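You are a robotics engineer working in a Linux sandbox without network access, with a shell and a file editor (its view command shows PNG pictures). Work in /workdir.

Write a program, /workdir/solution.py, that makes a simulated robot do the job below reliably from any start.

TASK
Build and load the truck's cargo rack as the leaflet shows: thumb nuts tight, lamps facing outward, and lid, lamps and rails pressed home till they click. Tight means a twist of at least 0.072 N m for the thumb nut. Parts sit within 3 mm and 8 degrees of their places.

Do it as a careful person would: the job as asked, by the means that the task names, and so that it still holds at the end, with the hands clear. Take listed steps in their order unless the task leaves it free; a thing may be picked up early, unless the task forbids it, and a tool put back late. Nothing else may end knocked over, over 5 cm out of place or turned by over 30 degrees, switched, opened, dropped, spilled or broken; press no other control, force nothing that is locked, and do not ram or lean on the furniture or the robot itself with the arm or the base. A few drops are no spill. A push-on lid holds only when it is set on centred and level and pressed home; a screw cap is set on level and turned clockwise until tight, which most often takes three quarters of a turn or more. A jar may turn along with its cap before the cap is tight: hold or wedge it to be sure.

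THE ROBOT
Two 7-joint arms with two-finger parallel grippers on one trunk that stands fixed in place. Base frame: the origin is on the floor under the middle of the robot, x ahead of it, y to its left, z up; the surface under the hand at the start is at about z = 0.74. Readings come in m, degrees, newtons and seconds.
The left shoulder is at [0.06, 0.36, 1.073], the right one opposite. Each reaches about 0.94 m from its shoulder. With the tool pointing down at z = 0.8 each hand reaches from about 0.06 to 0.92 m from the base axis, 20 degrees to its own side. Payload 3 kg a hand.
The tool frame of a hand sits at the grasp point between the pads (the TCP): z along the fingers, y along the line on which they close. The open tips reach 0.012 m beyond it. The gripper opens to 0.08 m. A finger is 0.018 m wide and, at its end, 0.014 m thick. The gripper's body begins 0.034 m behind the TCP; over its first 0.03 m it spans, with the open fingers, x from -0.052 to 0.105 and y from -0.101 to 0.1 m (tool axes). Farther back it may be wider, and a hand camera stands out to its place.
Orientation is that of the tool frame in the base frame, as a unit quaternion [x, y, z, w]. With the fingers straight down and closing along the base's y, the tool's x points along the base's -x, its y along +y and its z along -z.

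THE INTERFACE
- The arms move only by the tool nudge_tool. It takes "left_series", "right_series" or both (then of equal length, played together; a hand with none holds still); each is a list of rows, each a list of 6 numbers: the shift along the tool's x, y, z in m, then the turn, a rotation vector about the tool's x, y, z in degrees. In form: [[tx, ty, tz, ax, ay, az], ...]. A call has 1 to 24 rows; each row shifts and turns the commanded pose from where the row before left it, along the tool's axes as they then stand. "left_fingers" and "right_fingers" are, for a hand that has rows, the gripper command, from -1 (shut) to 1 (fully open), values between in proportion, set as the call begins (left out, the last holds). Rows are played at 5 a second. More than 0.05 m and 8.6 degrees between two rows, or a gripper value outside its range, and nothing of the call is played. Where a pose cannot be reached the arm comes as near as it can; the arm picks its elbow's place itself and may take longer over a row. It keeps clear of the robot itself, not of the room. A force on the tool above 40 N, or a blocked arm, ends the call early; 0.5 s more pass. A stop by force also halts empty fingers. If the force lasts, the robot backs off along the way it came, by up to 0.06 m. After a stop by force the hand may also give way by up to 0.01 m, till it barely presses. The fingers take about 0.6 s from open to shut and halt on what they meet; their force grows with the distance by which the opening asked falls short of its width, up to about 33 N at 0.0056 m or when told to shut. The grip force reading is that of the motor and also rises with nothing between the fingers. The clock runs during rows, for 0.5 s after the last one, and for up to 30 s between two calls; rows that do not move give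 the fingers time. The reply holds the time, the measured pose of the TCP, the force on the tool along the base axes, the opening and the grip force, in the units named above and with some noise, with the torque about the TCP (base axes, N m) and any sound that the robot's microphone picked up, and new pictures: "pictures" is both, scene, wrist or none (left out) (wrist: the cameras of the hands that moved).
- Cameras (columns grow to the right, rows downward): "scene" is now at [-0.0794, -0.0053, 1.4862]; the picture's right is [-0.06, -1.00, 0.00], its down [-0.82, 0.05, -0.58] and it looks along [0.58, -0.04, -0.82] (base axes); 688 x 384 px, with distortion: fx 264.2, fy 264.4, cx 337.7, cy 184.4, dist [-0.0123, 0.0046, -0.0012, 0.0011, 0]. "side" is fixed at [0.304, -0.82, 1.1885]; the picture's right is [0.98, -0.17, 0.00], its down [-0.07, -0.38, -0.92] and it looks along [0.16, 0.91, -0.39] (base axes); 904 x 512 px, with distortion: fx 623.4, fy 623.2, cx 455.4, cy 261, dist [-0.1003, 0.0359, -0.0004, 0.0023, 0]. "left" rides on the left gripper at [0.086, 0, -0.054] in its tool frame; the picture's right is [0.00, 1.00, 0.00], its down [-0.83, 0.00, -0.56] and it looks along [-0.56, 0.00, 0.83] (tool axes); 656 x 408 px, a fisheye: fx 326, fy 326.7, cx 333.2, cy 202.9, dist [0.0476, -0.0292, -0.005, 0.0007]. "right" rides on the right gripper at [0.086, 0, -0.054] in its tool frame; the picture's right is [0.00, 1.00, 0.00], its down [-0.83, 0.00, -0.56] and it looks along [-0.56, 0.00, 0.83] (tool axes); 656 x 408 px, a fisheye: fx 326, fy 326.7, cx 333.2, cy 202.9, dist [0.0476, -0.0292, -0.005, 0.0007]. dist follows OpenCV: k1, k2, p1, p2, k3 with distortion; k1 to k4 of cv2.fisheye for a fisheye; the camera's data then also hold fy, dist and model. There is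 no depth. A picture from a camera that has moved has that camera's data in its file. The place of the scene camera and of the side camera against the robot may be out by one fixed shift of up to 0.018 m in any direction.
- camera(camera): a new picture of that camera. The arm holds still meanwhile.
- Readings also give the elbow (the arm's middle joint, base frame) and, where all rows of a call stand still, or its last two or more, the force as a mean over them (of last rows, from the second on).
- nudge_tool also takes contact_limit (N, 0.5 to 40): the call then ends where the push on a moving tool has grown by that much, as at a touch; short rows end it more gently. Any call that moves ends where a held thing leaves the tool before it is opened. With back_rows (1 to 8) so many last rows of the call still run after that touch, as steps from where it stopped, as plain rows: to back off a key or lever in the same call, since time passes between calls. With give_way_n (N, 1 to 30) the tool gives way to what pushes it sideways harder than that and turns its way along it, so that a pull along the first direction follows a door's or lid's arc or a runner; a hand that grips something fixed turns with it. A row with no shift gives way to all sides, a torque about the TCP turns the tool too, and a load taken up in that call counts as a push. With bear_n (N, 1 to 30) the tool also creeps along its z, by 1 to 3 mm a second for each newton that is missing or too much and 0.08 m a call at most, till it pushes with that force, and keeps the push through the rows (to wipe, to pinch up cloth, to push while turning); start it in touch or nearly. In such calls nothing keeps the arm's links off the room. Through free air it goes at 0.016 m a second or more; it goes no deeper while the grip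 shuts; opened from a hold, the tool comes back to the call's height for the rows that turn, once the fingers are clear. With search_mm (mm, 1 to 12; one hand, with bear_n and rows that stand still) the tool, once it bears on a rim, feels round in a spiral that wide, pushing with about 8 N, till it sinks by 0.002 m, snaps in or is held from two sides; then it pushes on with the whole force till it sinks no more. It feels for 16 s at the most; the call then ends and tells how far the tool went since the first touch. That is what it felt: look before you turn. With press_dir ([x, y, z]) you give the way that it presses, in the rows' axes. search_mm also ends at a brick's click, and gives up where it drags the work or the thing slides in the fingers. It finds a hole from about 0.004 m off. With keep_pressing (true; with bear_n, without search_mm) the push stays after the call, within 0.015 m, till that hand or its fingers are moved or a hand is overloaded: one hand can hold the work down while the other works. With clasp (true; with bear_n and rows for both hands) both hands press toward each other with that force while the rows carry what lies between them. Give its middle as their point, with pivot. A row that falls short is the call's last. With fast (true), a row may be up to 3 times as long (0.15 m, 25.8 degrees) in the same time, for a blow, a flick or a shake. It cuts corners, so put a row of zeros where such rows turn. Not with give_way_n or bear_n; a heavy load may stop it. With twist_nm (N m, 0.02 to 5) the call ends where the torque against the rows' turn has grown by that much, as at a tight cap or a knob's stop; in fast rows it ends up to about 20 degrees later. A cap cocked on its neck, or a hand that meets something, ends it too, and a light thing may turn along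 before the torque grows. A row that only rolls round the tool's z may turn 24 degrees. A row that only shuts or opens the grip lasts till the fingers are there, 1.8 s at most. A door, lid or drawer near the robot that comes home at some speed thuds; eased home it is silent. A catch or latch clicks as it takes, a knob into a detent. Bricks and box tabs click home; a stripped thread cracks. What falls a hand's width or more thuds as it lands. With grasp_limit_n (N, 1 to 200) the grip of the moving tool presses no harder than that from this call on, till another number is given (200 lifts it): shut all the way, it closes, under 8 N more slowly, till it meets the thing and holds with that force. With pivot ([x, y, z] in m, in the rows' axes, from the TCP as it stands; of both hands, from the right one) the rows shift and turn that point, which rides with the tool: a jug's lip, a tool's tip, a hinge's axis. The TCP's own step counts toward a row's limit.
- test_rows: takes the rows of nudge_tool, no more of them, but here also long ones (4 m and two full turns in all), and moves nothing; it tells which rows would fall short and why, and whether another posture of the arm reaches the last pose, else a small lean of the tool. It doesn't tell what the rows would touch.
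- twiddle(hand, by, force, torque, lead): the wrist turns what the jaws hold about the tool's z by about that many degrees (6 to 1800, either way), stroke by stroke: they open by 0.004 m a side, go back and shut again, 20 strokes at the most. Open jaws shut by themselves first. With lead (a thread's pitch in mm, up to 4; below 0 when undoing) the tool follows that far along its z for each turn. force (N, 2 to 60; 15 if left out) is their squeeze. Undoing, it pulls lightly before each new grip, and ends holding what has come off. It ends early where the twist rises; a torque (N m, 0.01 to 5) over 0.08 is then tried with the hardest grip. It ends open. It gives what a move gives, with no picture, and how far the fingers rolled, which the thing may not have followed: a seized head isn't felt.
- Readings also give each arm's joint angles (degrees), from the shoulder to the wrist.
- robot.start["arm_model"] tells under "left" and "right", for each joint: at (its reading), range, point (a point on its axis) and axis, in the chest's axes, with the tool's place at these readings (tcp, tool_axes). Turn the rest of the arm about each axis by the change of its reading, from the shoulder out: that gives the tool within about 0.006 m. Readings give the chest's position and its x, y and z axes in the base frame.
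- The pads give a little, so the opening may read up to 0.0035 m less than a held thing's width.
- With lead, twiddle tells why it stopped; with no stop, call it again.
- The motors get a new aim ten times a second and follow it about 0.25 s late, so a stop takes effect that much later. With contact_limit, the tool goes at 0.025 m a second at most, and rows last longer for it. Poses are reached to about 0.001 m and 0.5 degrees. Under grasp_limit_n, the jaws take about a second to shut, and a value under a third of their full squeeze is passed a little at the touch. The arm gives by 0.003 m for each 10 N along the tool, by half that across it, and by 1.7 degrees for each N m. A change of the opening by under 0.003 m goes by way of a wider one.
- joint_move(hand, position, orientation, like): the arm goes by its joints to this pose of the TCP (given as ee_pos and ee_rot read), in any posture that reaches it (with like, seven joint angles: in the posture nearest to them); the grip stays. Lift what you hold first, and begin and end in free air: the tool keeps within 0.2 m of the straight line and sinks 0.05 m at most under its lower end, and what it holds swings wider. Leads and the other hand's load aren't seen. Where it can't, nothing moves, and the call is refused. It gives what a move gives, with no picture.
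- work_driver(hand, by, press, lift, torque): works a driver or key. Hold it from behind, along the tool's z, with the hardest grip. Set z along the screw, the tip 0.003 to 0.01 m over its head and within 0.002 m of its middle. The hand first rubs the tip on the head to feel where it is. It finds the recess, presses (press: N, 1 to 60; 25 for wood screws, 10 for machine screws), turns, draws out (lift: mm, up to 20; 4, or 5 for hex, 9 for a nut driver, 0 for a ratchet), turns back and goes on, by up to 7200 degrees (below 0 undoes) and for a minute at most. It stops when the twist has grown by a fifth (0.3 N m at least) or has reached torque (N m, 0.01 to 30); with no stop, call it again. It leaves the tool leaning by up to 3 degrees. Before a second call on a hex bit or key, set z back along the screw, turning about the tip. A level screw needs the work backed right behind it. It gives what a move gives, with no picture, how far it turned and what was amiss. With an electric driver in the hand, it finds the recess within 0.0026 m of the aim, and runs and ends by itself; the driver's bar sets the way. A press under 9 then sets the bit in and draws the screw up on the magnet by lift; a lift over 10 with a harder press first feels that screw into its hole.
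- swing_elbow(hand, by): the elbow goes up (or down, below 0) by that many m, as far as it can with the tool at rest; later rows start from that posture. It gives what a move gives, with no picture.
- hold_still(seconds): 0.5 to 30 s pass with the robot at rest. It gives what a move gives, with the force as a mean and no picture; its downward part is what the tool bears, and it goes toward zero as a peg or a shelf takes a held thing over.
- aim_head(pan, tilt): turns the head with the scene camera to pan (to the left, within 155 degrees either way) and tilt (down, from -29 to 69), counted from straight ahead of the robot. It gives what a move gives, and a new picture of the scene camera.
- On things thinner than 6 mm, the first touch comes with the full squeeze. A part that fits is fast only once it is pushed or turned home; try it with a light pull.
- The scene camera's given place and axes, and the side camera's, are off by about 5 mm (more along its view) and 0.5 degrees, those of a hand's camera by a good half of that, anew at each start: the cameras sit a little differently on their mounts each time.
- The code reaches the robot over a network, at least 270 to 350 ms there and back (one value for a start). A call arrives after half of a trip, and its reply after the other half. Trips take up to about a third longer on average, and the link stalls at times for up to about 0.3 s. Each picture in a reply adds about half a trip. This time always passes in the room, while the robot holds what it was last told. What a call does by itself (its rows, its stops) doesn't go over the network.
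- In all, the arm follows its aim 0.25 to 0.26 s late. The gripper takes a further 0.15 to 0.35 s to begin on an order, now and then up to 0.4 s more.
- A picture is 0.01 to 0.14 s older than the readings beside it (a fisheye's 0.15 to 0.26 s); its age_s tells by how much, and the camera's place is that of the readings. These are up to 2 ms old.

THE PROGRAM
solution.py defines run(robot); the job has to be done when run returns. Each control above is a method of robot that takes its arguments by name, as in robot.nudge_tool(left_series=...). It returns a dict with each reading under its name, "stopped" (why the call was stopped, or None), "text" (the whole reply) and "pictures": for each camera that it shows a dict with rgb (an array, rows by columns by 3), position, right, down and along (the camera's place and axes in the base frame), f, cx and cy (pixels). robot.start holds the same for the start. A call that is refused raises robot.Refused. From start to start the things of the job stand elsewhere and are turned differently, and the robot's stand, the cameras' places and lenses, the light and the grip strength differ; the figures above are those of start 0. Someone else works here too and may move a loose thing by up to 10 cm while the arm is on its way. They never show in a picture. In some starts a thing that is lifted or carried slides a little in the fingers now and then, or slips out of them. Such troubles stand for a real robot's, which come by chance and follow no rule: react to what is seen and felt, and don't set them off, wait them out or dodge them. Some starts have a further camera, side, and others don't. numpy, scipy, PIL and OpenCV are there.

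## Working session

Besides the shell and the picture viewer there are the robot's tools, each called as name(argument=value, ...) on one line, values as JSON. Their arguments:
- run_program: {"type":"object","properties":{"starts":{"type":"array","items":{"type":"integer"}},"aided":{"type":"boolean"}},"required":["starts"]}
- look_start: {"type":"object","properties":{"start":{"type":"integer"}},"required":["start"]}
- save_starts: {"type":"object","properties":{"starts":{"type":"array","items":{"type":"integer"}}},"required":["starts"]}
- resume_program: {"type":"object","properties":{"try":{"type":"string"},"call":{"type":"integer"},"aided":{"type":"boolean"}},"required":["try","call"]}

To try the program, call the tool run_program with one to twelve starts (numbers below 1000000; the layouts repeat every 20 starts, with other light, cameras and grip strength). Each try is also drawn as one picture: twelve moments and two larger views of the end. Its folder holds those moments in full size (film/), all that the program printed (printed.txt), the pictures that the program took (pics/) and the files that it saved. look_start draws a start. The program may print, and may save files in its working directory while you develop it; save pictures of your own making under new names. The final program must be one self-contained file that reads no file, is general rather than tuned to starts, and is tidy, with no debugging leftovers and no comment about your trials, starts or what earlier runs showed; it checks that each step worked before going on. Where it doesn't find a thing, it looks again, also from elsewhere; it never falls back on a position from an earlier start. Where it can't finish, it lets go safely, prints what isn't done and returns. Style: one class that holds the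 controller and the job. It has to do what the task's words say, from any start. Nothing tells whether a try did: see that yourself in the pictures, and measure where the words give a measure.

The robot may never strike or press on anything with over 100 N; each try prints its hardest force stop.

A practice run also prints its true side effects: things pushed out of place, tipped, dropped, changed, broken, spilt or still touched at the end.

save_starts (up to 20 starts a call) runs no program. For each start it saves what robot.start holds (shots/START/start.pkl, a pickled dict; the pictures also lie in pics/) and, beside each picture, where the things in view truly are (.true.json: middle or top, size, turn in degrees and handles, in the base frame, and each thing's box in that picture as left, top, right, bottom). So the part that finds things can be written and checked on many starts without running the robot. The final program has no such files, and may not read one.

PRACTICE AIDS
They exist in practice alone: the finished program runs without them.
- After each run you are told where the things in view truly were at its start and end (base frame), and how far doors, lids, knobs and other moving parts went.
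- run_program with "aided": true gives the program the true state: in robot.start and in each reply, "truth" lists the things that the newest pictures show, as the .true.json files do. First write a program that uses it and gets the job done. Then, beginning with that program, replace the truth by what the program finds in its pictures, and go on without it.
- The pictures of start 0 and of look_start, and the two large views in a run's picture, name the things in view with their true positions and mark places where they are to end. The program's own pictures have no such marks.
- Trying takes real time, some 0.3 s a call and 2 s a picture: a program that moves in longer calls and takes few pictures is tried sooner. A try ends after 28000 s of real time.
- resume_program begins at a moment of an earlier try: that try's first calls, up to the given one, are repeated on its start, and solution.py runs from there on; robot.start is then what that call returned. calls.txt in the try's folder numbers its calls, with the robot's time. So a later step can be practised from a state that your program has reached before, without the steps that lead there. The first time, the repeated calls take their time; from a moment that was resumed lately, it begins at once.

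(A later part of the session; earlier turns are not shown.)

run_program(starts=[66,68,70,75,76,63], aided=true)

```text
start 66: the program ran to its end; ended at 999 s after 355 calls; force stops 0; side effects: none; picture: runs/019_start66/film.png
truly, at the start (base frame, m): cargo rack deck middle [0.537, -0.045, 0.762], turned -90.0 degrees; sand ladder middle [0.377, 0.166, 0.752], turned -93.0 degrees; sand ladder middle [0.439, 0.163, 0.752], turned -93.0 degrees; red jerry can middle [0.649, 0.198, 0.764], turned 115.0 degrees; green jerry can middle [0.597, 0.189, 0.764], turned 80.0 degrees; blue jerry can middle [0.724, 0.153, 0.764], turned 71.0 degrees; model cool box middle [0.386, -0.026, 0.755], turned 80.0 degrees; model gas bottle middle [0.495, -0.266, 0.763], turned -83.0 degrees; model fire extinguisher middle [0.406, -0.212, 0.763], turned 22.0 degrees; model tool chest middle [0.559, -0.214, 0.751], turned -60.0 degrees; thumb nut middle [0.569, 0.124, 0.748], turned 28.0 degrees; thumb nut middle [0.423, 0.073, 0.748], turned -162.0 degrees; cool box lid middle [0.468, -0.202, 0.747], turned 179.0 degrees; model spot lamp middle [0.402, -0.33, 0.757], turned 31.0 degrees; model spot lamp middle [0.593, -0.263, 0.757], turned 31.0 degrees; model spot lamp middle [0.429, -0.156, 0.757], turned 94.0 degrees
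truly, at the end (base frame, m): cargo rack deck middle [0.536, -0.042, 0.762], turned -90.0 degrees; sand ladder middle [0.569, -0.028, 0.764], turned -90.0 degrees; sand ladder middle [0.569, -0.028, 0.769], turned -90.0 degrees; red jerry can middle [0.498, 0.055, 0.778], turned -90.0 degrees; green jerry can middle [0.536, 0.054, 0.778], turned -90.0 degrees; blue jerry can middle [0.575, 0.054, 0.778], turned -90.0 degrees; model cool box middle [0.505, -0.011, 0.769], turned 90.0 degrees; model gas bottle middle [0.503, -0.073, 0.777], turned -47.0 degrees; model fire extinguisher middle [0.503, -0.114, 0.777], turned -89.0 degrees; model tool chest middle [0.565, -0.112, 0.765], turned -90.0 degrees; thumb nut middle [0.569, 0.008, 0.78], turned 2.0 degrees; thumb nut middle [0.569, -0.064, 0.78], turned 115.0 degrees; cool box lid middle [0.505, -0.011, 0.786], turned 90.0 degrees; model spot lamp middle [0.486, -0.152, 0.771], turned -91.0 degrees; model spot lamp middle [0.52, -0.151, 0.771], turned -91.0 degrees; model spot lamp middle [0.554, -0.151, 0.771], turned -90.0 degrees
The rack is built and loaded.

start 68: the program ran to its end; ended at 1017 s after 349 calls; force stops 0; side effects: none; picture: runs/019_start68/film.png
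truly, at the start (base frame, m): cargo rack deck middle [0.469, 0.127, 0.762], turned -78.0 degrees; sand ladder middle [0.356, 0.344, 0.752], turned -95.0 degrees; sand ladder middle [0.417, 0.338, 0.752], turned -95.0 degrees; red jerry can middle [0.5, 0.347, 0.764], turned -98.0 degrees; green jerry can middle [0.33, 0.131, 0.764], turned -128.0 degrees; blue jerry can middle [0.549, 0.412, 0.764], turned 167.0 degrees; model cool box middle [0.38, -0.125, 0.755], turned -105.0 degrees; model gas bottle middle [0.45, -0.142, 0.763], turned 39.0 degrees; model fire extinguisher middle [0.661, -0.159, 0.763], turned -35.0 degrees; model tool chest middle [0.506, -0.203, 0.751], turned -70.0 degrees; thumb nut middle [0.5, 0.301, 0.748], turned -90.0 degrees; thumb nut middle [0.641, 0.312, 0.748], turned -114.0 degrees; cool box lid middle [0.669, -0.052, 0.747], turned -86.0 degrees; model spot lamp middle [0.433, -0.038, 0.757], turned -98.0 degrees; model spot lamp middle [0.59, -0.178, 0.757], turned -73.0 degrees; model spot lamp middle [0.334, 0.046, 0.757], turned -105.0 degrees
truly, at the end (base frame, m): cargo rack deck middle [0.466, 0.125, 0.762], turned -79.0 degrees; sand ladder middle [0.496, 0.145, 0.769], turned -78.0 degrees; sand ladder middle [0.495, 0.146, 0.764], turned -79.0 degrees; red jerry can middle [0.41, 0.212, 0.778], turned -79.0 degrees; green jerry can middle [0.447, 0.219, 0.778], turned -79.0 degrees; blue jerry can middle [0.484, 0.227, 0.778], turned -79.0 degrees; model cool box middle [0.429, 0.151, 0.769], turned -79.0 degrees; model gas bottle middle [0.44, 0.088, 0.777], turned 57.0 degrees; model fire extinguisher middle [0.448, 0.047, 0.777], turned -73.0 degrees; model tool chest middle [0.507, 0.062, 0.765], turned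 -79.0 degrees; thumb nut middle [0.503, 0.11, 0.78], turned -110.0 degrees; thumb nut middle [0.489, 0.18, 0.78], turned -171.0 degrees; cool box lid middle [0.429, 0.151, 0.786], turned -78.0 degrees; model spot lamp middle [0.538, 0.028, 0.771], turned -78.0 degrees; model spot lamp middle [0.504, 0.021, 0.771], turned -80.0 degrees; model spot lamp middle [0.438, 0.008, 0.771], turned -78.0 degrees
Setback: the fingers did not get the lid.
The rack is built and loaded.

start 70: the program ran to its end; ended at 1080 s after 370 calls; force stops 0; side effects: none; picture: runs/019_start70/film.png
truly, at the start (base frame, m): cargo rack deck middle [0.433, 0.16, 0.762], turned -87.0 degrees; sand ladder middle [0.288, 0.358, 0.752], turned -85.0 degrees; sand ladder middle [0.35, 0.363, 0.752], turned -85.0 degrees; red jerry can middle [0.407, 0.463, 0.764], turned 11.0 degrees; green jerry can middle [0.295, 0.072, 0.764], turned 110.0 degrees; blue jerry can middle [0.69, 0.448, 0.764], turned 170.0 degrees; model cool box middle [0.369, -0.046, 0.755], turned -150.0 degrees; model gas bottle middle [0.577, 0.037, 0.763], turned -23.0 degrees; model fire extinguisher middle [0.417, -0.104, 0.763], turned 111.0 degrees; model tool chest middle [0.528, -0.12, 0.751], turned 82.0 degrees; thumb nut middle [0.463, 0.326, 0.748], turned 147.0 degrees; thumb nut middle [0.289, 0.219, 0.748], turned -76.0 degrees; cool box lid middle [0.311, -0.15, 0.747], turned 44.0 degrees; model spot lamp middle [0.644, 0.052, 0.757], turned -72.0 degrees; model spot lamp middle [0.281, -0.077, 0.757], turned -143.0 degrees; model spot lamp middle [0.404, -0.15, 0.757], turned 100.0 degrees
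truly, at the end (base frame, m): cargo rack deck middle [0.431, 0.159, 0.762], turned -89.0 degrees; sand ladder middle [0.464, 0.173, 0.764], turned -89.0 degrees; sand ladder middle [0.464, 0.174, 0.769], turned -89.0 degrees; red jerry can middle [0.392, 0.254, 0.778], turned -88.0 degrees; green jerry can middle [0.43, 0.255, 0.778], turned -90.0 degrees; blue jerry can middle [0.467, 0.255, 0.778], turned -89.0 degrees; model cool box middle [0.399, 0.191, 0.769], turned -89.0 degrees; model gas bottle middle [0.399, 0.129, 0.777], turned -32.0 degrees; model fire extinguisher middle [0.399, 0.086, 0.777], turned -87.0 degrees; model tool chest middle [0.46, 0.09, 0.765], turned 91.0 degrees; thumb nut middle [0.463, 0.209, 0.78], turned 126.0 degrees; thumb nut middle [0.464, 0.137, 0.78], turned -120.0 degrees; cool box lid middle [0.399, 0.191, 0.786], turned 91.0 degrees; model spot lamp middle [0.484, 0.05, 0.771], turned -89.0 degrees; model spot lamp middle [0.416, 0.049, 0.771], turned -89.0 degrees; model spot lamp middle [0.382, 0.048, 0.771], turned -89.0 degrees
Setback: the hand met something short of the blue can.
Setback: the hand met something short of the blue can.
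The rack is built and loaded.

start 75: the program ran to its end; ended at 1021 s after 359 calls; force stops 0; side effects: none; picture: runs/019_start75/film.png
truly, at the start (base frame, m): cargo rack deck middle [0.548, -0.021, 0.762], turned -92.0 degrees; sand ladder middle [0.454, 0.189, 0.752], turned -96.0 degrees; sand ladder middle [0.515, 0.183, 0.752], turned -96.0 degrees; red jerry can middle [0.611, 0.174, 0.764], turned -144.0 degrees; green jerry can middle [0.647, 0.26, 0.764], turned 112.0 degrees; blue jerry can middle [0.374, 0.269, 0.764], turned -117.0 degrees; model cool box middle [0.47, -0.228, 0.755], turned -156.0 degrees; model gas bottle middle [0.386, -0.119, 0.763], turned -38.0 degrees; model fire extinguisher middle [0.385, -0.172, 0.763], turned 58.0 degrees; model tool chest middle [0.626, -0.336, 0.751], turned 58.0 degrees; thumb nut middle [0.393, -0.035, 0.748], turned 115.0 degrees; thumb nut middle [0.422, 0.03, 0.748], turned -158.0 degrees; cool box lid middle [0.38, -0.35, 0.747], turned 27.0 degrees; model spot lamp middle [0.546, -0.194, 0.757], turned 24.0 degrees; model spot lamp middle [0.598, -0.241, 0.763], turned 26.0 degrees; model spot lamp middle [0.521, -0.291, 0.757], turned -80.0 degrees
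truly, at the end (base frame, m): cargo rack deck middle [0.542, -0.019, 0.762], turned -92.0 degrees; sand ladder middle [0.575, -0.007, 0.764], turned -92.0 degrees; sand ladder middle [0.576, -0.007, 0.769], turned -92.0 degrees; red jerry can middle [0.509, 0.079, 0.778], turned -92.0 degrees; green jerry can middle [0.546, 0.077, 0.778], turned -93.0 degrees; blue jerry can middle [0.584, 0.074, 0.778], turned -92.0 degrees; model cool box middle [0.512, 0.014, 0.769], turned -93.0 degrees; model gas bottle middle [0.508, -0.048, 0.777], turned -33.0 degrees; model fire extinguisher middle [0.506, -0.09, 0.777], turned -94.0 degrees; model tool chest middle [0.567, -0.091, 0.765], turned 88.0 degrees; thumb nut middle [0.574, -0.043, 0.78], turned 93.0 degrees; thumb nut middle [0.577, 0.029, 0.78], turned 173.0 degrees; cool box lid middle [0.512, 0.014, 0.786], turned 88.0 degrees; model spot lamp middle [0.588, -0.131, 0.771], turned -93.0 degrees; model spot lamp middle [0.52, -0.128, 0.771], turned -93.0 degrees; model spot lamp middle [0.554, -0.129, 0.771], turned -92.0 degrees
Setback: the tool chest has moved.
The rack is built and loaded.

start 76: the program ran to its end; ended at 893 s after 328 calls; force stops 0; side effects: none; picture: runs/019_start76/film.png
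truly, at the start (base frame, m): cargo rack deck middle [0.537, 0.055, 0.762], turned -90.0 degrees; sand ladder middle [0.39, 0.306, 0.752], turned -88.0 degrees; sand ladder middle [0.452, 0.309, 0.752], turned -88.0 degrees; red jerry can middle [0.389, -0.015, 0.764], turned 57.0 degrees; green jerry can middle [0.514, 0.361, 0.764], turned 30.0 degrees; blue jerry can middle [0.665, 0.313, 0.764], turned 51.0 degrees; model cool box middle [0.725, -0.171, 0.755], turned -92.0 degrees; model gas bottle middle [0.711, -0.271, 0.763], turned -56.0 degrees; model fire extinguisher middle [0.39, -0.18, 0.763], turned 102.0 degrees; model tool chest middle [0.516, -0.256, 0.751], turned -117.0 degrees; thumb nut middle [0.562, 0.248, 0.748], turned 47.0 degrees; thumb nut middle [0.432, 0.12, 0.748], turned 7.0 degrees; cool box lid middle [0.483, -0.138, 0.747], turned -106.0 degrees; model spot lamp middle [0.692, 0.165, 0.757], turned -146.0 degrees; model spot lamp middle [0.441, -0.22, 0.757], turned 96.0 degrees; model spot lamp middle [0.7, -0.223, 0.757], turned -78.0 degrees
truly, at the end (base frame, m): cargo rack deck middle [0.534, 0.056, 0.762], turned -92.0 degrees; sand ladder middle [0.568, 0.069, 0.769], turned -91.0 degrees; sand ladder middle [0.568, 0.068, 0.764], turned -91.0 degrees; red jerry can middle [0.499, 0.152, 0.778], turned -90.0 degrees; green jerry can middle [0.536, 0.152, 0.778], turned -91.0 degrees; blue jerry can middle [0.575, 0.151, 0.778], turned -92.0 degrees; model cool box middle [0.504, 0.088, 0.769], turned -92.0 degrees; model gas bottle middle [0.501, 0.026, 0.777], turned -35.0 degrees; model fire extinguisher middle [0.5, -0.016, 0.777], turned -91.0 degrees; model tool chest middle [0.561, -0.015, 0.765], turned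 -91.0 degrees; thumb nut middle [0.569, 0.105, 0.78], turned -2.0 degrees; thumb nut middle [0.567, 0.033, 0.78], turned -114.0 degrees; cool box lid middle [0.504, 0.088, 0.786], turned -91.0 degrees; model spot lamp middle [0.48, -0.053, 0.771], turned -92.0 degrees; model spot lamp middle [0.548, -0.054, 0.771], turned -91.0 degrees; model spot lamp middle [0.582, -0.055, 0.771], turned -92.0 degrees
The rack is built and loaded.

start 63: the program ran to its end; ended at 935 s after 336 calls; force stops 0; side effects: none; picture: runs/019_start63/film.png
truly, at the start (base frame, m): cargo rack deck middle [0.451, 0.092, 0.762], turned -90.0 degrees; sand ladder middle [0.372, 0.387, 0.752], turned -95.0 degrees; sand ladder middle [0.433, 0.381, 0.752], turned -95.0 degrees; red jerry can middle [0.595, 0.252, 0.764], turned -177.0 degrees; green jerry can middle [0.562, 0.373, 0.764], turned 6.0 degrees; blue jerry can middle [0.485, 0.32, 0.764], turned -73.0 degrees; model cool box middle [0.335, 0.168, 0.755], turned -98.0 degrees; model gas bottle middle [0.324, -0.201, 0.763], turned 108.0 degrees; model fire extinguisher middle [0.323, 0.251, 0.763], turned 164.0 degrees; model tool chest middle [0.464, -0.188, 0.751], turned 2.0 degrees; thumb nut middle [0.536, 0.264, 0.748], turned 111.0 degrees; thumb nut middle [0.272, 0.223, 0.748], turned 23.0 degrees; cool box lid middle [0.307, 0.062, 0.747], turned 9.0 degrees; model spot lamp middle [0.329, -0.064, 0.757], turned -67.0 degrees; model spot lamp middle [0.574, -0.176, 0.757], turned 2.0 degrees; model spot lamp middle [0.399, -0.148, 0.757], turned -93.0 degrees
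truly, at the end (base frame, m): cargo rack deck middle [0.448, 0.094, 0.762], turned -92.0 degrees; sand ladder middle [0.481, 0.107, 0.769], turned -91.0 degrees; sand ladder middle [0.481, 0.107, 0.764], turned -91.0 degrees; red jerry can middle [0.412, 0.191, 0.778], turned -92.0 degrees; green jerry can middle [0.45, 0.19, 0.778], turned -91.0 degrees; blue jerry can middle [0.488, 0.189, 0.778], turned -92.0 degrees; model cool box middle [0.417, 0.127, 0.769], turned -92.0 degrees; model gas bottle middle [0.414, 0.065, 0.777], turned 120.0 degrees; model fire extinguisher middle [0.413, 0.022, 0.777], turned -91.0 degrees; model tool chest middle [0.474, 0.023, 0.765], turned 88.0 degrees; thumb nut middle [0.482, 0.143, 0.78], turned 79.0 degrees; thumb nut middle [0.48, 0.071, 0.78], turned -86.0 degrees; cool box lid middle [0.417, 0.127, 0.786], turned 89.0 degrees; model spot lamp middle [0.428, -0.015, 0.771], turned -93.0 degrees; model spot lamp middle [0.462, -0.016, 0.771], turned -92.0 degrees; model spot lamp middle [0.394, -0.014, 0.771], turned -91.0 degrees
The rack is built and loaded.
```

```bash
cd /workdir/dev; python3 sm.py '019_*'
```

```text
== 019_start63
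 10 ladder l c6 L0.81 C0.78 G-1.2 D0.57 H0.60 @-0.9,0.7,0.2 @-0.0,-0.4,0.3 D0.60 C0.66
 22 ladder l c18 lean15>15 L0.81 C0.75 G-1.4(0.5,-0.6,2.6) D0.56 H0.53 @-0.6,0.3,0.2 @-0.6,0.4,0.2 D0.64 C0.49(0.9,0.3,2.0,-0.1)
 34 nut    l c4 L0.70 C0.68 G-1.1(1.7,-0.5,2.0) D0.55 H0.56 @-0.0,0.2,-4.3 D0.57 C0.54(0.3,-0.2,4.3,-0.4) S2182 D0.61
 93 nut    r c8 L0.63 C0.61 G-0.4 D0.61 H0.52 @-0.4,-0.6,-4.4 @-0.3,-0.6,-4.4 D0.62 C0.59(-1.2,0.0,3.0,0.5) S2185 D0.62
152 blue   l c0 L0.55 C0.50 G-0.2 D0.53 H0.22 @-0.4,0.5,0.4 @-0.3,-0.1,0.3 D0.54 C0.28(-0.1,0.7,-0.2,-4.8)
164 green  l c2 L0.65 C0.62 G0.2 D0.48 H0.38 @-0.8,0.5,-0.2 @-0.9,-0.7,-0.1 D0.51 C0.38
176 red c  l c1 L0.67 C0.64 G0.1 D0.52 H0.27 SLID0.38(0.5,-0.1,1.0) @-0.4,0.2,-2.3 @0.4,-0.1,-2.5 D0.57 C0.47
188 box    l c9 lean15>15 L0.46 C0.47 G0.3 D0.49 H0.28 @-1.6,-0.0,1.0 @-0.8,-0.3,1.3 D0.58 C0.26(-0.8,0.4,-4.2,0.4)
200 lid    l c4 L0.74 C0.73 G-1.2 D0.48 H0.55 @0.9,-0.3,0.2* D0.57 C0.69
214 chest  r c10 L0.61 C0.54 G-0.7(3.3,-2.3,0.4) D0.62 H0.33 @-0.8,-2.1,-7.1 @-0.1,-2.4,-6.9 D0.62 H0.33 @-0.4,-0.3,-0.4 @-0.0,-0.1,-0.5 D0.60 C0.47
230 exting r c7 L0.61 C0.59 G-1.2 D0.60 H0.46 @-0.0,-0.4,0.3 @-0.0,0.1,0.2 D0.59 C0.48
243 bottle l c3 L0.43 C0.41 G-0.8 D0.48 H0.31 @-0.5,0.2,0.1 @-0.6,0.3,0.1 D0.58 C0.33
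256 lamp   r c3 L0.56 C0.58 G-1.7 D0.53 H0.56 @-0.3,-0.1,0.5* D0.60 C0.51
268 lamp   r c3 L0.53 C0.58 G-1.3 D0.52 H0.42 @0.0,-0.7,0.6* D0.60 C0.40
280 lamp   r c3 L0.67 C0.62 G-1.5 D0.50 H0.42 @-0.8,0.3,0.3* D0.56 C0.39
292 lamp   r c2 L0.63 C0.60 G-1.2 D0.47 H0.35 @-0.2,-0.5,0.0* POP D0.56 C0.36 PRESS:lamp D0.59
309 rail   l c1 L0.45 C0.52(1.0,-0.4,7.0,-0.0) G0.0 D0.43 H0.43 @0.5,0.3,-0.3* D0.53 C0.47
321 rail   l c4 L0.42 C0.52(2.5,-0.0,6.7,0.0) G0.5 D0.49 H0.51 @-1.6,-0.4,-1.1* D0.56 C0.49 D0.51
   final: nut 0.42, nut 0.51, can 0.49, can 0.45, can 0.45, lid 0.65, bott 0.36, exti 0.43, rail 0.44, rail 0.45, lamp 0.55, lamp 0.52, lamp 0.52, lamp 0.52, ches 0.51
== 019_start66
      10 EXAMINE lamp [0.68 -0.2 0.754] [0.481 680 -199 753 0.999 -0.03 0.02] [0.479 680 -199 753 0.999 -0.03 0.02] [0.215 681 -199 754 -0.997 0.01 0.07]
 14 ladder l c6 L0.75 C0.75 G-1.0 D0.62 H0.56 @0.0,0.6,0.2 @-0.3,0.1,0.1 D0.66 C0.67
 26 ladder l c13 L0.75 C0.74 G-1.2 D0.63 H0.48 @0.6,1.0,0.3 @0.9,0.1,0.0 D0.63 C0.41
 38 nut    l c4 L0.64 C0.65 G-0.2 D0.56 H0.47 @0.2,-0.0,-4.5 @0.3,-0.2,-4.5 D0.62 C0.60(0.1,-0.7,3.9,-0.3) S2222 D0.67
105 nut    l c4 L0.69 C0.73 G-0.6 D0.59 H0.53 @-0.2,0.5,-4.2 @-0.2,0.4,-4.2 D0.58 C0.54(-0.4,0.1,4.2,0.3) S2196 D0.63(-1.6,2.6,-0.1)
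165 blue   l c2 L0.66 C0.59 G-0.1 D0.61 H0.22 @-0.6,0.8,-0.1 @-0.4,0.5,-0.2 D0.64 C0.29
177 green  l c2 L0.57 C0.58 G-0.1 D0.53 H0.47 @-0.1,-0.8,-0.5 @-0.6,-0.8,-0.7 D0.56 C0.38 ELBOW:0.1322 ELBOW:0.06784 [0.4 0.098 -0.201 -0.115 -0.00 -0.114]
190 red c  l c2 L0.68 C0.62 G0.2 D0.55 H0.39 @-0.2,-0.1,-0.6 @0.3,0.3,-0.7 D0.62 C0.48
202 box    l c1 L0.50 C0.50 G0.1 D0.47 H0.28 @-0.4,0.5,0.7 @-0.4,0.1,0.6 D0.54 C0.30
215 lid    r c19 lean15>15 L0.70 C0.69 G-0.7 D0.56 H0.63 @0.6,-0.6,0.5* D0.53 C0.68
228 chest  r c7 L0.59 C0.46 G-0.7 D0.49 H0.33 @-0.8,-0.2,-0.5 @-0.4,-0.3,-0.6 D0.59 C0.61
240 exting r c1 L0.48 C0.46 G-0.5 D0.49 H0.43 @-0.1,0.1,0.3 @-0.2,0.0,0.3 D0.57 C0.44
252 bottle r c0 L0.53 C0.53 G-0.2 D0.51 H0.45 @-0.5,-0.2,-0.0 @-0.3,0.5,0.1 D0.57 C0.43 ELBOW:0.1167 ELBOW:0.06849 [-0.197 -0.5 -0.901 0.00 -0.162 -0.00]
265 lamp   r c55 TILT90 lean15>75 WAY:alone steady to [0.416 -0.105 0.744] 0 w 20.63 [9.57 0.02 34.4] L0.49 C0.38 G-1.1
      275 EXAMINE lamp [0.416 -0.105 0.761] [0.569 417 -106 757 0.01 -0.01 1]
278 lamp   r c3 WAY:alone steady to [0.59 -0.152 0.754] 0.1097 w 13.8 [0 -0.00 28] L0.59 C0.57 G-1.3 D0.52 H0.44 @-0.5,0.3,-0.4* D0.56 C0.52
290 lamp   r c3 L0.62 C0.61 G-1.1 D0.50 H0.38 @-0.5,-0.1,-0.0* D0.58 C0.45
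303 lamp   r c2 L0.57 C0.55 G-1.5(2.1,0.5,0.4) D0.46 H0.42 @0.5,-0.5,-0.1* D0.56(0.4,-2.3,0.3) C0.50
315 lamp   r c4 L0.56 C0.53 G-1.3 D0.49 H0.39 @0.3,0.1,-0.3* D0.58 C0.51
327 rail   r c0 L0.39 C0.59(-0.3,0.1,7.3,0.1) G0.4 D0.51 H0.47 SLID0.53(-0.1,-0.0,-4.2) @-0.2,-0.3,-1.0* D0.56 C0.45 ELBOW:0.1075 ELBOW:0.006353 [-0.401 -0.101 -0.197 0.08 -0.08 -0.00]
340 rail   r c4 L0.45 C0.52(-1.3,0.4,6.5,0.0) G0.4 D0.51 H0.46 SLID0.53(1.9,-0.1,-4.3) @1.1,0.3,-2.6* D0.55 C0.48(-1.5,-0.2,3.1,0.0) D0.52
   final: nut 0.49, nut 0.48, can 0.53, can 0.47, can 0.47, lid 0.58, bott 0.33, exti 0.41, rail 0.45, rail 0.45, lamp 0.50, lamp 0.53, lamp 0.53, ches 0.53, lamp 0.57
== 019_start68
 10 ladder l c7 L0.81 C0.76 G-1.3 D0.63 H0.57 @-0.4,0.6,0.3 @0.7,-0.2,0.1 D0.67 C0.71
 22 ladder l c24 lean30>30 L0.82 C0.71 G-1.0 D0.49 H0.30 @0.6,0.0,0.3 @0.6,0.1,0.1 D0.71 C0.51
 34 nut    l c4 L0.69 C0.71 G-0.9 D0.59 H0.48 @-0.2,0.4,-4.3 @-0.3,-0.0,-4.3 D0.60 C0.58(0.7,-0.3,3.5,0.4) S2188 D0.66
 92 nut    l c4 L0.61 C0.63 G-1.0 D0.59 H0.47 @-0.1,-0.1,-4.6 @-0.1,-0.2,-4.6 D0.62 C0.46(-0.5,0.1,4.0,0.7) S2183 D0.65
150 blue   l c10 L0.67 C0.67 G0.3 D0.55 H0.37 @1.4,-0.1,-1.2 @1.5,-0.0,-1.3 D0.59(3.0,-1.6,-0.8) C0.45
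162 green  l c3 L0.62 C0.58 G0.1 D0.57 H0.36 @-0.4,0.2,-10.9 @0.8,0.6,-10.2 D0.56 H0.33 @-0.0,-0.5,-0.9 @0.3,0.1,-1.0 D0.58 C0.39(-1.0,-2.7,4.3,0.4)
178 red c  l c2 L0.68 C0.63 G0.4 D0.59 H0.42 @-0.5,-0.2,-0.5 @0.3,0.8,-0.5 D0.61 C0.53
190 box    l c1 L0.46 C0.49 G0.1 D0.47 H0.27 @-0.9,0.3,0.9 D0.58 C0.26(-0.8,-0.3,-2.5,-0.5)
202 lid    l c6 L0.75 C0.77 G-36.2 !!205 the fingers did not get the lid D0.56
      218 EXAMINE lid [0.719 0.02 0.747] [0.729 719 16.8 748 0.00 -0.00 1] [0.646 719 16.8 755 -0.00 -0.00 -1]
221 lid    l c13 WAY:alone steady to [0.431 0.149 0.778] 0.05408 w 56 [0.00 -0.00 19.5] L0.76 C0.77 G-0.8 D0.53 H0.49 @0.2,0.9,-0.1* D0.56 C0.74
235 chest  r c8 L0.59 C0.53 G-0.7 D0.45 H0.33 @-0.6,0.8,-0.1 @0.4,0.2,-0.4 D0.60 C0.60
247 exting r c1 L0.51 C0.48 G-0.9 D0.49 H0.14 SLID0.43(1.4,0.1,3.5) @-0.4,-0.1,1.1 @-0.5,-0.2,1.1 D0.53 C0.46
259 bottle r c1 L0.57 C0.56 G-0.1 D0.54 H0.42 @-0.1,-0.2,0.5 @-0.2,0.1,0.4 D0.55 C0.46
271 lamp   r c7 L0.50 C0.43 G-1.0 D0.63 H0.29 @-0.7,-0.3,0.5* D0.62 C0.47
283 lamp   r c3 L0.64 C0.60 G-1.4 D0.52 H0.37 @-0.4,0.1,0.2* D0.60 C0.45
295 lamp   r c3 L0.56 C0.54 G-1.0 D0.50 H0.34 @-0.5,0.1,-0.1* D0.56 C0.47
307 lamp   r c2 L0.61 C0.58 G-1.1 D0.53 H0.45 @-1.4,-0.3,0.1* D0.62 C0.47
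321 rail   l c1 L0.46 C0.53(1.2,0.1,6.6,0.0) G0.4 D0.43 H0.45 @0.3,-0.5,-0.6* D0.54 C0.48
334 rail   l c4 L0.43 C0.52(2.4,-0.4,7.2,0.0) G0.0 D0.50 H0.35 @-1.2,-0.4,-0.9* D0.60 C0.40 D0.53
   final: nut 0.51, nut 0.44, can 0.49, can 0.45, can 0.45, bott 0.38, exti 0.44, rail 0.43, rail 0.41, lamp 0.54, lamp 0.54, lamp 0.49, lamp 0.53, ches 0.52, lid 0.65
== 019_start70
 10 ladder r c19 L0.54 C0.60 G-1.3 D0.49 H0.58 @-1.1,-0.4,-0.0 @-0.2,-0.3,0.3 D0.60 C0.53
 22 ladder r c29 lean15>15 L0.53 C0.56 G-1.0 D0.53 H0.40 @-1.4,0.5,-0.2 @-1.3,0.7,-0.6 D0.58 C0.38(-1.0,0.4,2.1,0.1)
 35 nut    l c4 L0.69 C0.66 G-0.8 D0.55 H0.57 @-0.2,-0.1,-4.3 @-0.1,-0.2,-4.3 D0.57 C0.54(0.2,-0.4,4.7,0.2) S2193 D0.64
 94 nut    r c8 L0.60 C0.49 G-0.6 D0.56 H0.46 @0.2,-0.4,-4.4 @0.5,-0.0,-4.4 D0.57 C0.58(-0.6,0.9,3.3,-0.6) S2191 D0.64
153 blue   l c2 L0.58 C0.55 !!155 the hand met something short of the blue can D0.65
      167 EXAMINE blue can [0.69 0.448 0.764] [0.639 690 448 763 -0.00 0.01 1] [0.383 694 446 758 -0.98 0.06 0.191] [0.354 694 446 757 0.989 -0.06 0.132]
170 blue   l c10 WAY:alone steady to [0.467 0.258 0.754] 0.005713 w 34.2 [0.00 0.00 37] L0.69 C0.68 !!172 the hand met something short of the blue can D0.64
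      184 EXAMINE blue can [0.69 0.448 0.764] [0.599 690 448 763 0.01 -0.00 1] [0.335 695 451 758 0.998 0.06 -0.02] [0.313 695 450 758 -0.998 -0.06 -0.03]
187 blue   l c11 WAY:alone steady to [0.467 0.258 0.754] 0.01026 w 34.2 [0 -0.00 37] L0.61 C0.56 G-0.3 D0.54 H0.37 @-0.6,0.0,-0.3 @-0.6,-0.2,-0.4 D0.60(2.9,0.5,-0.2) C0.41 ELBOW:0.1502 ELBOW:0.03783 [0.09 0.204 -0.101 -0.114 -0.00 0.115]
202 green  l c2 L0.65 C0.59 G0.1 D0.53 H0.30 @0.4,0.3,-1.1 @0.4,0.2,-1.1 D0.55 C0.38(-1.5,-1.7,3.8,0.2) ELBOW:0.1889 ELBOW:0.05797 [-0.209 0.395 0.101 -0.00 0.00 0.00]
215 red c  l c5 L0.68 C0.68 G0.0 D0.53 H0.41 @0.0,-0.5,0.0 @-0.4,-0.8,-0.1 D0.58 C0.48
227 box    l c1 L0.45 C0.48 G-0.3 D0.49 H0.20 SLID0.26(-2.2,0.1,4.4) @-1.0,0.3,-2.3 @-0.8,-0.3,-2.2 D0.57 C0.28(-1.0,0.6,-3.0,-0.4) ELBOW:0.1119 ELBOW:0.05402 [-0.00 0.0995 0.1 0.00 0.00 0.00]
240 lid    l c4 L0.77 C0.75 G-1.0 D0.54 H0.59 @0.5,-0.2,0.6* D0.61 C0.67
252 chest  l c8 L0.60 C0.56 G-0.5 D0.49 H0.34 @-0.8,0.3,0.4 @-0.8,0.7,0.2 D0.57 C0.62 ELBOW:0.178 ELBOW:0.07682 [-0.301 0.293 -0.404 0.00 -0.00 -0.00]
265 exting l c2 L0.55 C0.56 G-0.6 D0.49 H0.44 @-0.9,0.2,0.5 @-0.8,0.1,0.4 D0.57 C0.46 ELBOW:0.1961 ELBOW:0.02603 [-0.419 0.686 -0.405 -0.344 -0.01 -0.00]
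279 bottle l c0 L0.39 C0.39 G-0.5 D0.52 H0.34 @-0.2,0.3,0.1 @-0.2,0.2,0.0 D0.62 C0.34
291 lamp   l c3 L0.65 C0.63 G-1.8 D0.45 H0.50 @-0.5,-0.4,0.5* D0.56 C0.43 ELBOW:0.1613 ELBOW:0.07377 [-0.503 0.291 -0.303 0.00 -0.115 -0.00]
304 lamp   l c3 L0.53 C0.51 G-1.3 D0.47 H0.44 @-1.8,-0.1,0.4* D0.54 C0.50 ELBOW:0.1036 ELBOW:0.04156 [0.191 0.208 -0.1 0.00 0.00 -0.00]
317 lamp   l c3 L0.63 C0.60 G-1.4 D0.48 H0.42 @-0.4,-0.4,0.3* D0.55 C0.43
330 lamp   r c3 L0.54 C0.54 G-1.2(-2.2,0.1,-0.0) D0.44 H0.45 @-1.6,0.5,0.4* D0.52 C0.51
343 rail   l c1 L0.46 C0.53(0.9,0.0,5.8,-0.0) G-0.1 D0.47 H0.45 SLID0.51(2.3,0.2,-4.7) @-0.5,0.1,-0.6* D0.55 C0.52(-1.0,0.0,2.6,0.1)
355 rail   l c9 L0.47 C0.51(1.6,0.2,2.4,-0.1) G0.0 D0.57 H0.47 @-1.6,-0.0,-0.4* D0.63 C0.47 D0.53
   final: nut 0.52, nut 0.49, can 0.46, can 0.46, lid 0.62, bott 0.35, exti 0.47, rail 0.46, rail 0.46, lamp 0.49, lamp 0.52, lamp 0.54, lamp 0.52, ches 0.54, can 0.47
== 019_start75
 10 ladder l c6 L0.77 C0.74 G-1.4 D0.59 H0.56 @-1.2,0.6,0.6 @-0.2,-0.3,0.6 D0.62 C0.69
 22 ladder l c13 L0.78 C0.74 G-0.9 D0.60 H0.45 @0.3,0.7,0.6 @0.2,-0.1,0.7 D0.63 C0.48
 34 nut    l c4 L0.59 C0.62 G-1.1(-0.6,-0.1,-2.1) D0.54 H0.24 SLID0.40(0.1,-0.0,2.2) @0.4,-0.1,-4.4 @0.5,-0.6,-4.5 D0.55 C0.54(0.0,-0.8,3.5,-0.5) S2196 D0.63
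 92 nut    l c4 L0.64 C0.64 G-0.7 D0.59 H0.54 @0.3,0.1,-4.0 @0.5,-0.4,-4.0 D0.61 C0.42(0.1,-0.4,4.2,-0.5) S2200 D0.64(1.5,-2.3,-0.5)
152 blue   l c5 L0.58 C0.52 G-0.1 D0.57 H0.23 @-1.5,0.2,-0.3 @-1.5,-0.3,-0.4 D0.58 C0.29
164 green  l c2 L0.62 C0.58 G0.3 D0.56 H0.31 @-0.3,0.9,-0.5 @0.2,0.9,-0.7 D0.59 C0.37(-0.5,-1.7,2.4,0.1)
176 red c  l c1 L0.64 C0.63 G0.3 D0.55 H0.36 @-0.3,-0.1,-0.4 @-0.1,0.3,-0.6 D0.59 C0.49
189 box    r c1 L0.45 C0.52 G0.5 D0.50 H0.33 @0.1,-0.3,0.5 @0.0,0.1,0.5 D0.55 C0.36 ELBOW:0.1468 ELBOW:0.06149 [0.09 -0.304 0.00 -0.00 -0.162 0.00]
202 lid    r c5 lean15>15 L0.49 C0.57 G-1.2(-0.2,2.3,1.0) D0.56 H0.59 @0.4,0.8,0.7* D0.53 C0.67
215 chest  r c7 L0.53 C-0.19 !!216 the tool chest has moved D0.59
      228 EXAMINE tool chest [0.69 -0.329 0.753] [0.528 690 -329 754 0.01 -0.00 1] [0.521 690 -329 749 0.01 0.00 -1] [0.444 691 -327 752 -1 0.01 -0.02]
231 chest  r c7 WAY:alone steady to [0.569 -0.09 0.754] 0.03168 w 21.8 [0.00 -0.00 24] L0.55 C0.52 G-0.6 D0.44 H0.17 SLID0.37(2.8,-0.3,3.2) @0.6,0.2,-8.7 @1.5,0.2,-8.4 D0.48 H0.17 SLID0.34(1.0,-0.6,4.3) @0.4,-1.1,-1.5 @1.1,-1.6,-1.3 D0.58 C0.65
247 exting r c1 L0.53 C0.49 G-0.8 D0.51 H0.42 @-0.5,-0.7,0.3 @-0.6,-0.6,0.3 D0.57 C0.45
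259 bottle r c0 L0.55 C0.57 G-0.7 D0.54 H0.43 @-0.0,-0.3,0.3 @-0.0,-0.0,0.2 D0.54 C0.42
271 lamp   r c3 L0.59 C0.56 G-1.1 D0.53 H0.57 @-0.3,-0.1,-0.2* D0.61 C0.55
283 lamp   r c3 L0.60 C0.59 G-1.3 D0.53 H0.44 @-0.1,0.3,-0.1* D0.60 C0.48
295 lamp   r c3 L0.51 C0.49 G-1.3 D0.57 H0.39 @-0.7,0.1,-0.3* D0.59 C0.49
307 lamp   r c5 WAY:alone steady to [0.431 -0.291 0.74] 0 w 20.63 [-0.1 0.02 26.2] L0.66 C0.62 G-1.1
      317 EXAMINE lamp [0.431 -0.291 0.757] [0.605 431 -291 757 0.01 -0.00 1]
320 lamp   r c2 WAY:alone steady to [0.488 -0.127 0.754] 0.07023 w 13.8 [0 -0.00 28] L0.59 C0.57 G-1.4 D0.48 H0.41 @0.8,-0.0,-0.5* D0.60 C0.54
332 rail   r c0 L0.48 C0.57(-0.5,0.2,8.0,0.1) G0.2 D0.50 H0.52 @0.5,0.4,-2.5* D0.56 C0.48
345 rail   r c6 L0.47 C0.55(-1.6,0.0,6.5,-0.1) G0.2 D0.50 H0.42 SLID0.48(1.8,-0.2,-4.7) @0.7,0.1,-1.8* D0.60 C0.52 D0.54
   final: nut 0.49, nut 0.47, can 0.53, can 0.48, can 0.46, lid 0.62, bott 0.32, exti 0.41, rail 0.46, rail 0.43, lamp 0.61, lamp 0.56, lamp 0.54, ches 0.55, lamp 0.56
== 019_start76
 10 ladder l c6 L0.78 C0.76 G-1.2 D0.56 H0.57 @-0.2,-0.3,0.5 @-0.0,-0.8,0.3 D0.62 C0.69
 22 ladder l c13 L0.79 C0.74 G-1.4 D0.54 H0.45 @-0.4,-0.2,0.1 @0.2,-0.7,-0.1 D0.60 C0.43
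 34 nut    l c4 L0.65 C0.67 G-1.0 D0.53 H0.54 @0.1,0.2,-4.5 @0.4,-0.1,-4.5 D0.58 C0.52(0.6,-0.3,4.3,0.6) S2181 D0.61
 92 nut    l c4 L0.59 C0.54 G-1.0 D0.61 H0.43 @-0.2,0.3,-4.2 @-0.1,0.2,-4.3 D0.64 C0.45(-0.4,0.1,4.3,-0.3) S2256 D0.55(1.1,-1.6,-2.0)
154 blue   l c1 L0.67 C0.60 G-0.4 D0.55 H0.23 @-0.6,0.4,0.3 @-0.5,-0.1,-0.0 D0.58 C0.31
166 green  l c2 L0.69 C0.64 G0.1 D0.51 H0.41 @-0.9,0.1,-0.3 @-0.8,0.2,-0.3 D0.56 C0.39
178 red c  l c2 L0.62 C0.60 G0.0 D0.51 H0.38 @-0.3,0.1,-0.3 @-0.5,0.0,-0.4 D0.57 C0.47
191 box    r c2 L0.44 C0.53 G0.2 D0.46 H0.33 @-0.3,0.3,0.6 @-0.1,0.5,0.5 D0.52 C0.29(1.1,0.5,-2.4,0.8)
203 lid    r c3 L0.71 C0.69 G-1.3 D0.49 H0.42 @-0.1,0.0,0.6* D0.54 C0.71
216 chest  r c8 L0.62 C0.53 G-0.7 D0.44 H0.31 @-0.6,0.3,-0.3 @-0.2,-0.1,-0.6 D0.58 C0.60
228 exting r c1 L0.59 C0.60 G-1.2 D0.55 H0.41 @-0.4,0.3,0.4 @-0.8,0.5,0.4 D0.58 C0.47
240 bottle r c0 L0.51 C0.58 G-0.4 D0.52 H0.44 @-0.9,-0.4,0.8 @-0.7,-0.0,0.7 D0.54 C0.44
252 lamp   r c3 L0.64 C0.62 G-1.5 D0.48 H0.54 @-0.9,0.2,0.0* D0.56 C0.50
264 lamp   r c3 L0.57 C0.54 G-1.9 D0.45 H0.42 @-1.4,0.3,0.2* D0.57 C0.49
276 lamp   r c3 L0.50 C0.54 G-1.4 D0.48 H0.44 @-1.6,-0.0,0.1* D0.60 C0.48
289 lamp   l c2 L0.65 C0.63 G-1.5 D0.46 H0.38 @-0.4,0.5,-0.3* D0.54 C0.49
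301 rail   l c0 L0.47 C0.55(0.7,0.0,6.0,0.0) G0.1 D0.47 H0.42 SLID0.48(2.7,0.0,-4.2) @0.5,-0.1,-0.9* D0.55 C0.50 ELBOW:0.1089 ELBOW:0.06586 [-0.00 -0.00 -0.1 0.159 -0.164 -0.163]
314 rail   l c5 L0.43 C0.55(2.3,0.3,5.8,-0.1) G0.0 D0.53 H0.43 @0.1,-0.6,-0.7* D0.60 C0.50 D0.53
   final: nut 0.43, nut 0.52, can 0.50, can 0.47, can 0.46, lid 0.61, bott 0.37, exti 0.44, rail 0.47, rail 0.48, lamp 0.52, lamp 0.52, lamp 0.57, lamp 0.54, ches 0.51
```

```bash
cd /workdir/runs/019_start70; grep -n -E '^(15[1-7]|17[0-3]|18[7-9]|190) ' trace.txt | cut -c1-330; ls film | head -20
```

```text
219:151 t0/594 test_ left=4 | every row is in reach
220:152 t0/594 test_ left=10 | every row is in reach
222:153 t454/597 nudge left=14 fast=True picture=wrist fingers=-0.34 -> [692.6,447.1,863.9] F[-0.18,0.25,0.21] M[0.0,0.01,0.0] w26.8 q3,7=[-5,-20]
224:154 t456/599 nudge left=5 picture=wrist -> [694.5,446.8,814.3] F[0.08,-0.08,-0.3] M[-0.05,0.01,-0.01] w26.8 q3,7=[-5,-20]
226:155 t458/600 nudge left=15 contact=3 -> [694.3,447.5,808.3] F[-1.5,0.2,-0.3] M[0.02,-0.04,-0.01] w26.8 q3,7=[-5,-20] | stopped in row 4 (left hand): CONTACT
228:156 t459/601 nudge left=2 fingers=-0.18 -> [694.3,447.4,808.4] F[-0.19,-0.05,-0.18] M[0.0,0.01,0.03] w32.8 q3,7=[-5,-20]
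229:157 t464/603 nudge left=17 fast=True -> [460.0,450.7,1301.7] F[0.2,-0.9,0.0] M[0.02,-0.02,0.0] w32.8 q3,7=[-7,-10]
260:170 t524/677 nudge left=7 fast=True picture=wrist fingers=0.1 -> [691.3,447.5,864.5] F[0.12,0.02,-0.22] M[0.01,0.02,-0.01] w44.3 q3,7=[17,-99]
262:171 t526/681 nudge left=5 picture=wrist -> [690.9,447.2,813.7] F[0.1,-0.05,-0.22] M[0.03,0.01,0.02] w44.3 q3,7=[15,-97]
264:172 t530/684 nudge left=16 contact=3 -> [690.7,446.4,785.8] F[0.6,-0.5,-0.6] M[-0.01,0.02,-0.02] w44.3 q3,7=[14,-96] | stopped in row 14 (left hand): CONTACT
266:173 t532/685 nudge left=2 fingers=0.26 -> [690.7,446.4,785.4] F[-0.05,0.05,-0.1] M[0.01,-0.03,-0.02] w50.5 q3,7=[14,-96]
298:187 t593/764 nudge left=4 picture=wrist fingers=0.1 -> [690.4,447.8,863.5] F[-0.06,-0.04,0.2] M[0.02,0.01,0.02] w44.6 q3,7=[17,81]
300:188 t596/766 nudge left=5 picture=wrist -> [691.2,448.8,813.9] F[0.37,-0.17,-0.06] M[0.01,-0.02,-0.02] w44.6 q3,7=[16,82]
302:189 t600/768 nudge left=16 contact=3 -> [690.7,449.0,775.9] F[0.8,0.0,-0.1] M[-0.01,-0.03,0.03] w44.6 q3,7=[15,83]
303:190 t602/769 nudge left=2 fingers=-1.0 -> [690.6,449.0,775.9] F[-0.14,-0.02,-0.19] M[0.02,0.02,0.0] w33.9 q3,7=[15,83]
00_0s.png
01_69s.png
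02_94s.png
03_132s.png
04_192s.png
05_239s.png
06_338s.png
07_422s.png
08_609s.png
09_841s.png
10_936s.png
11_1080s.png
```

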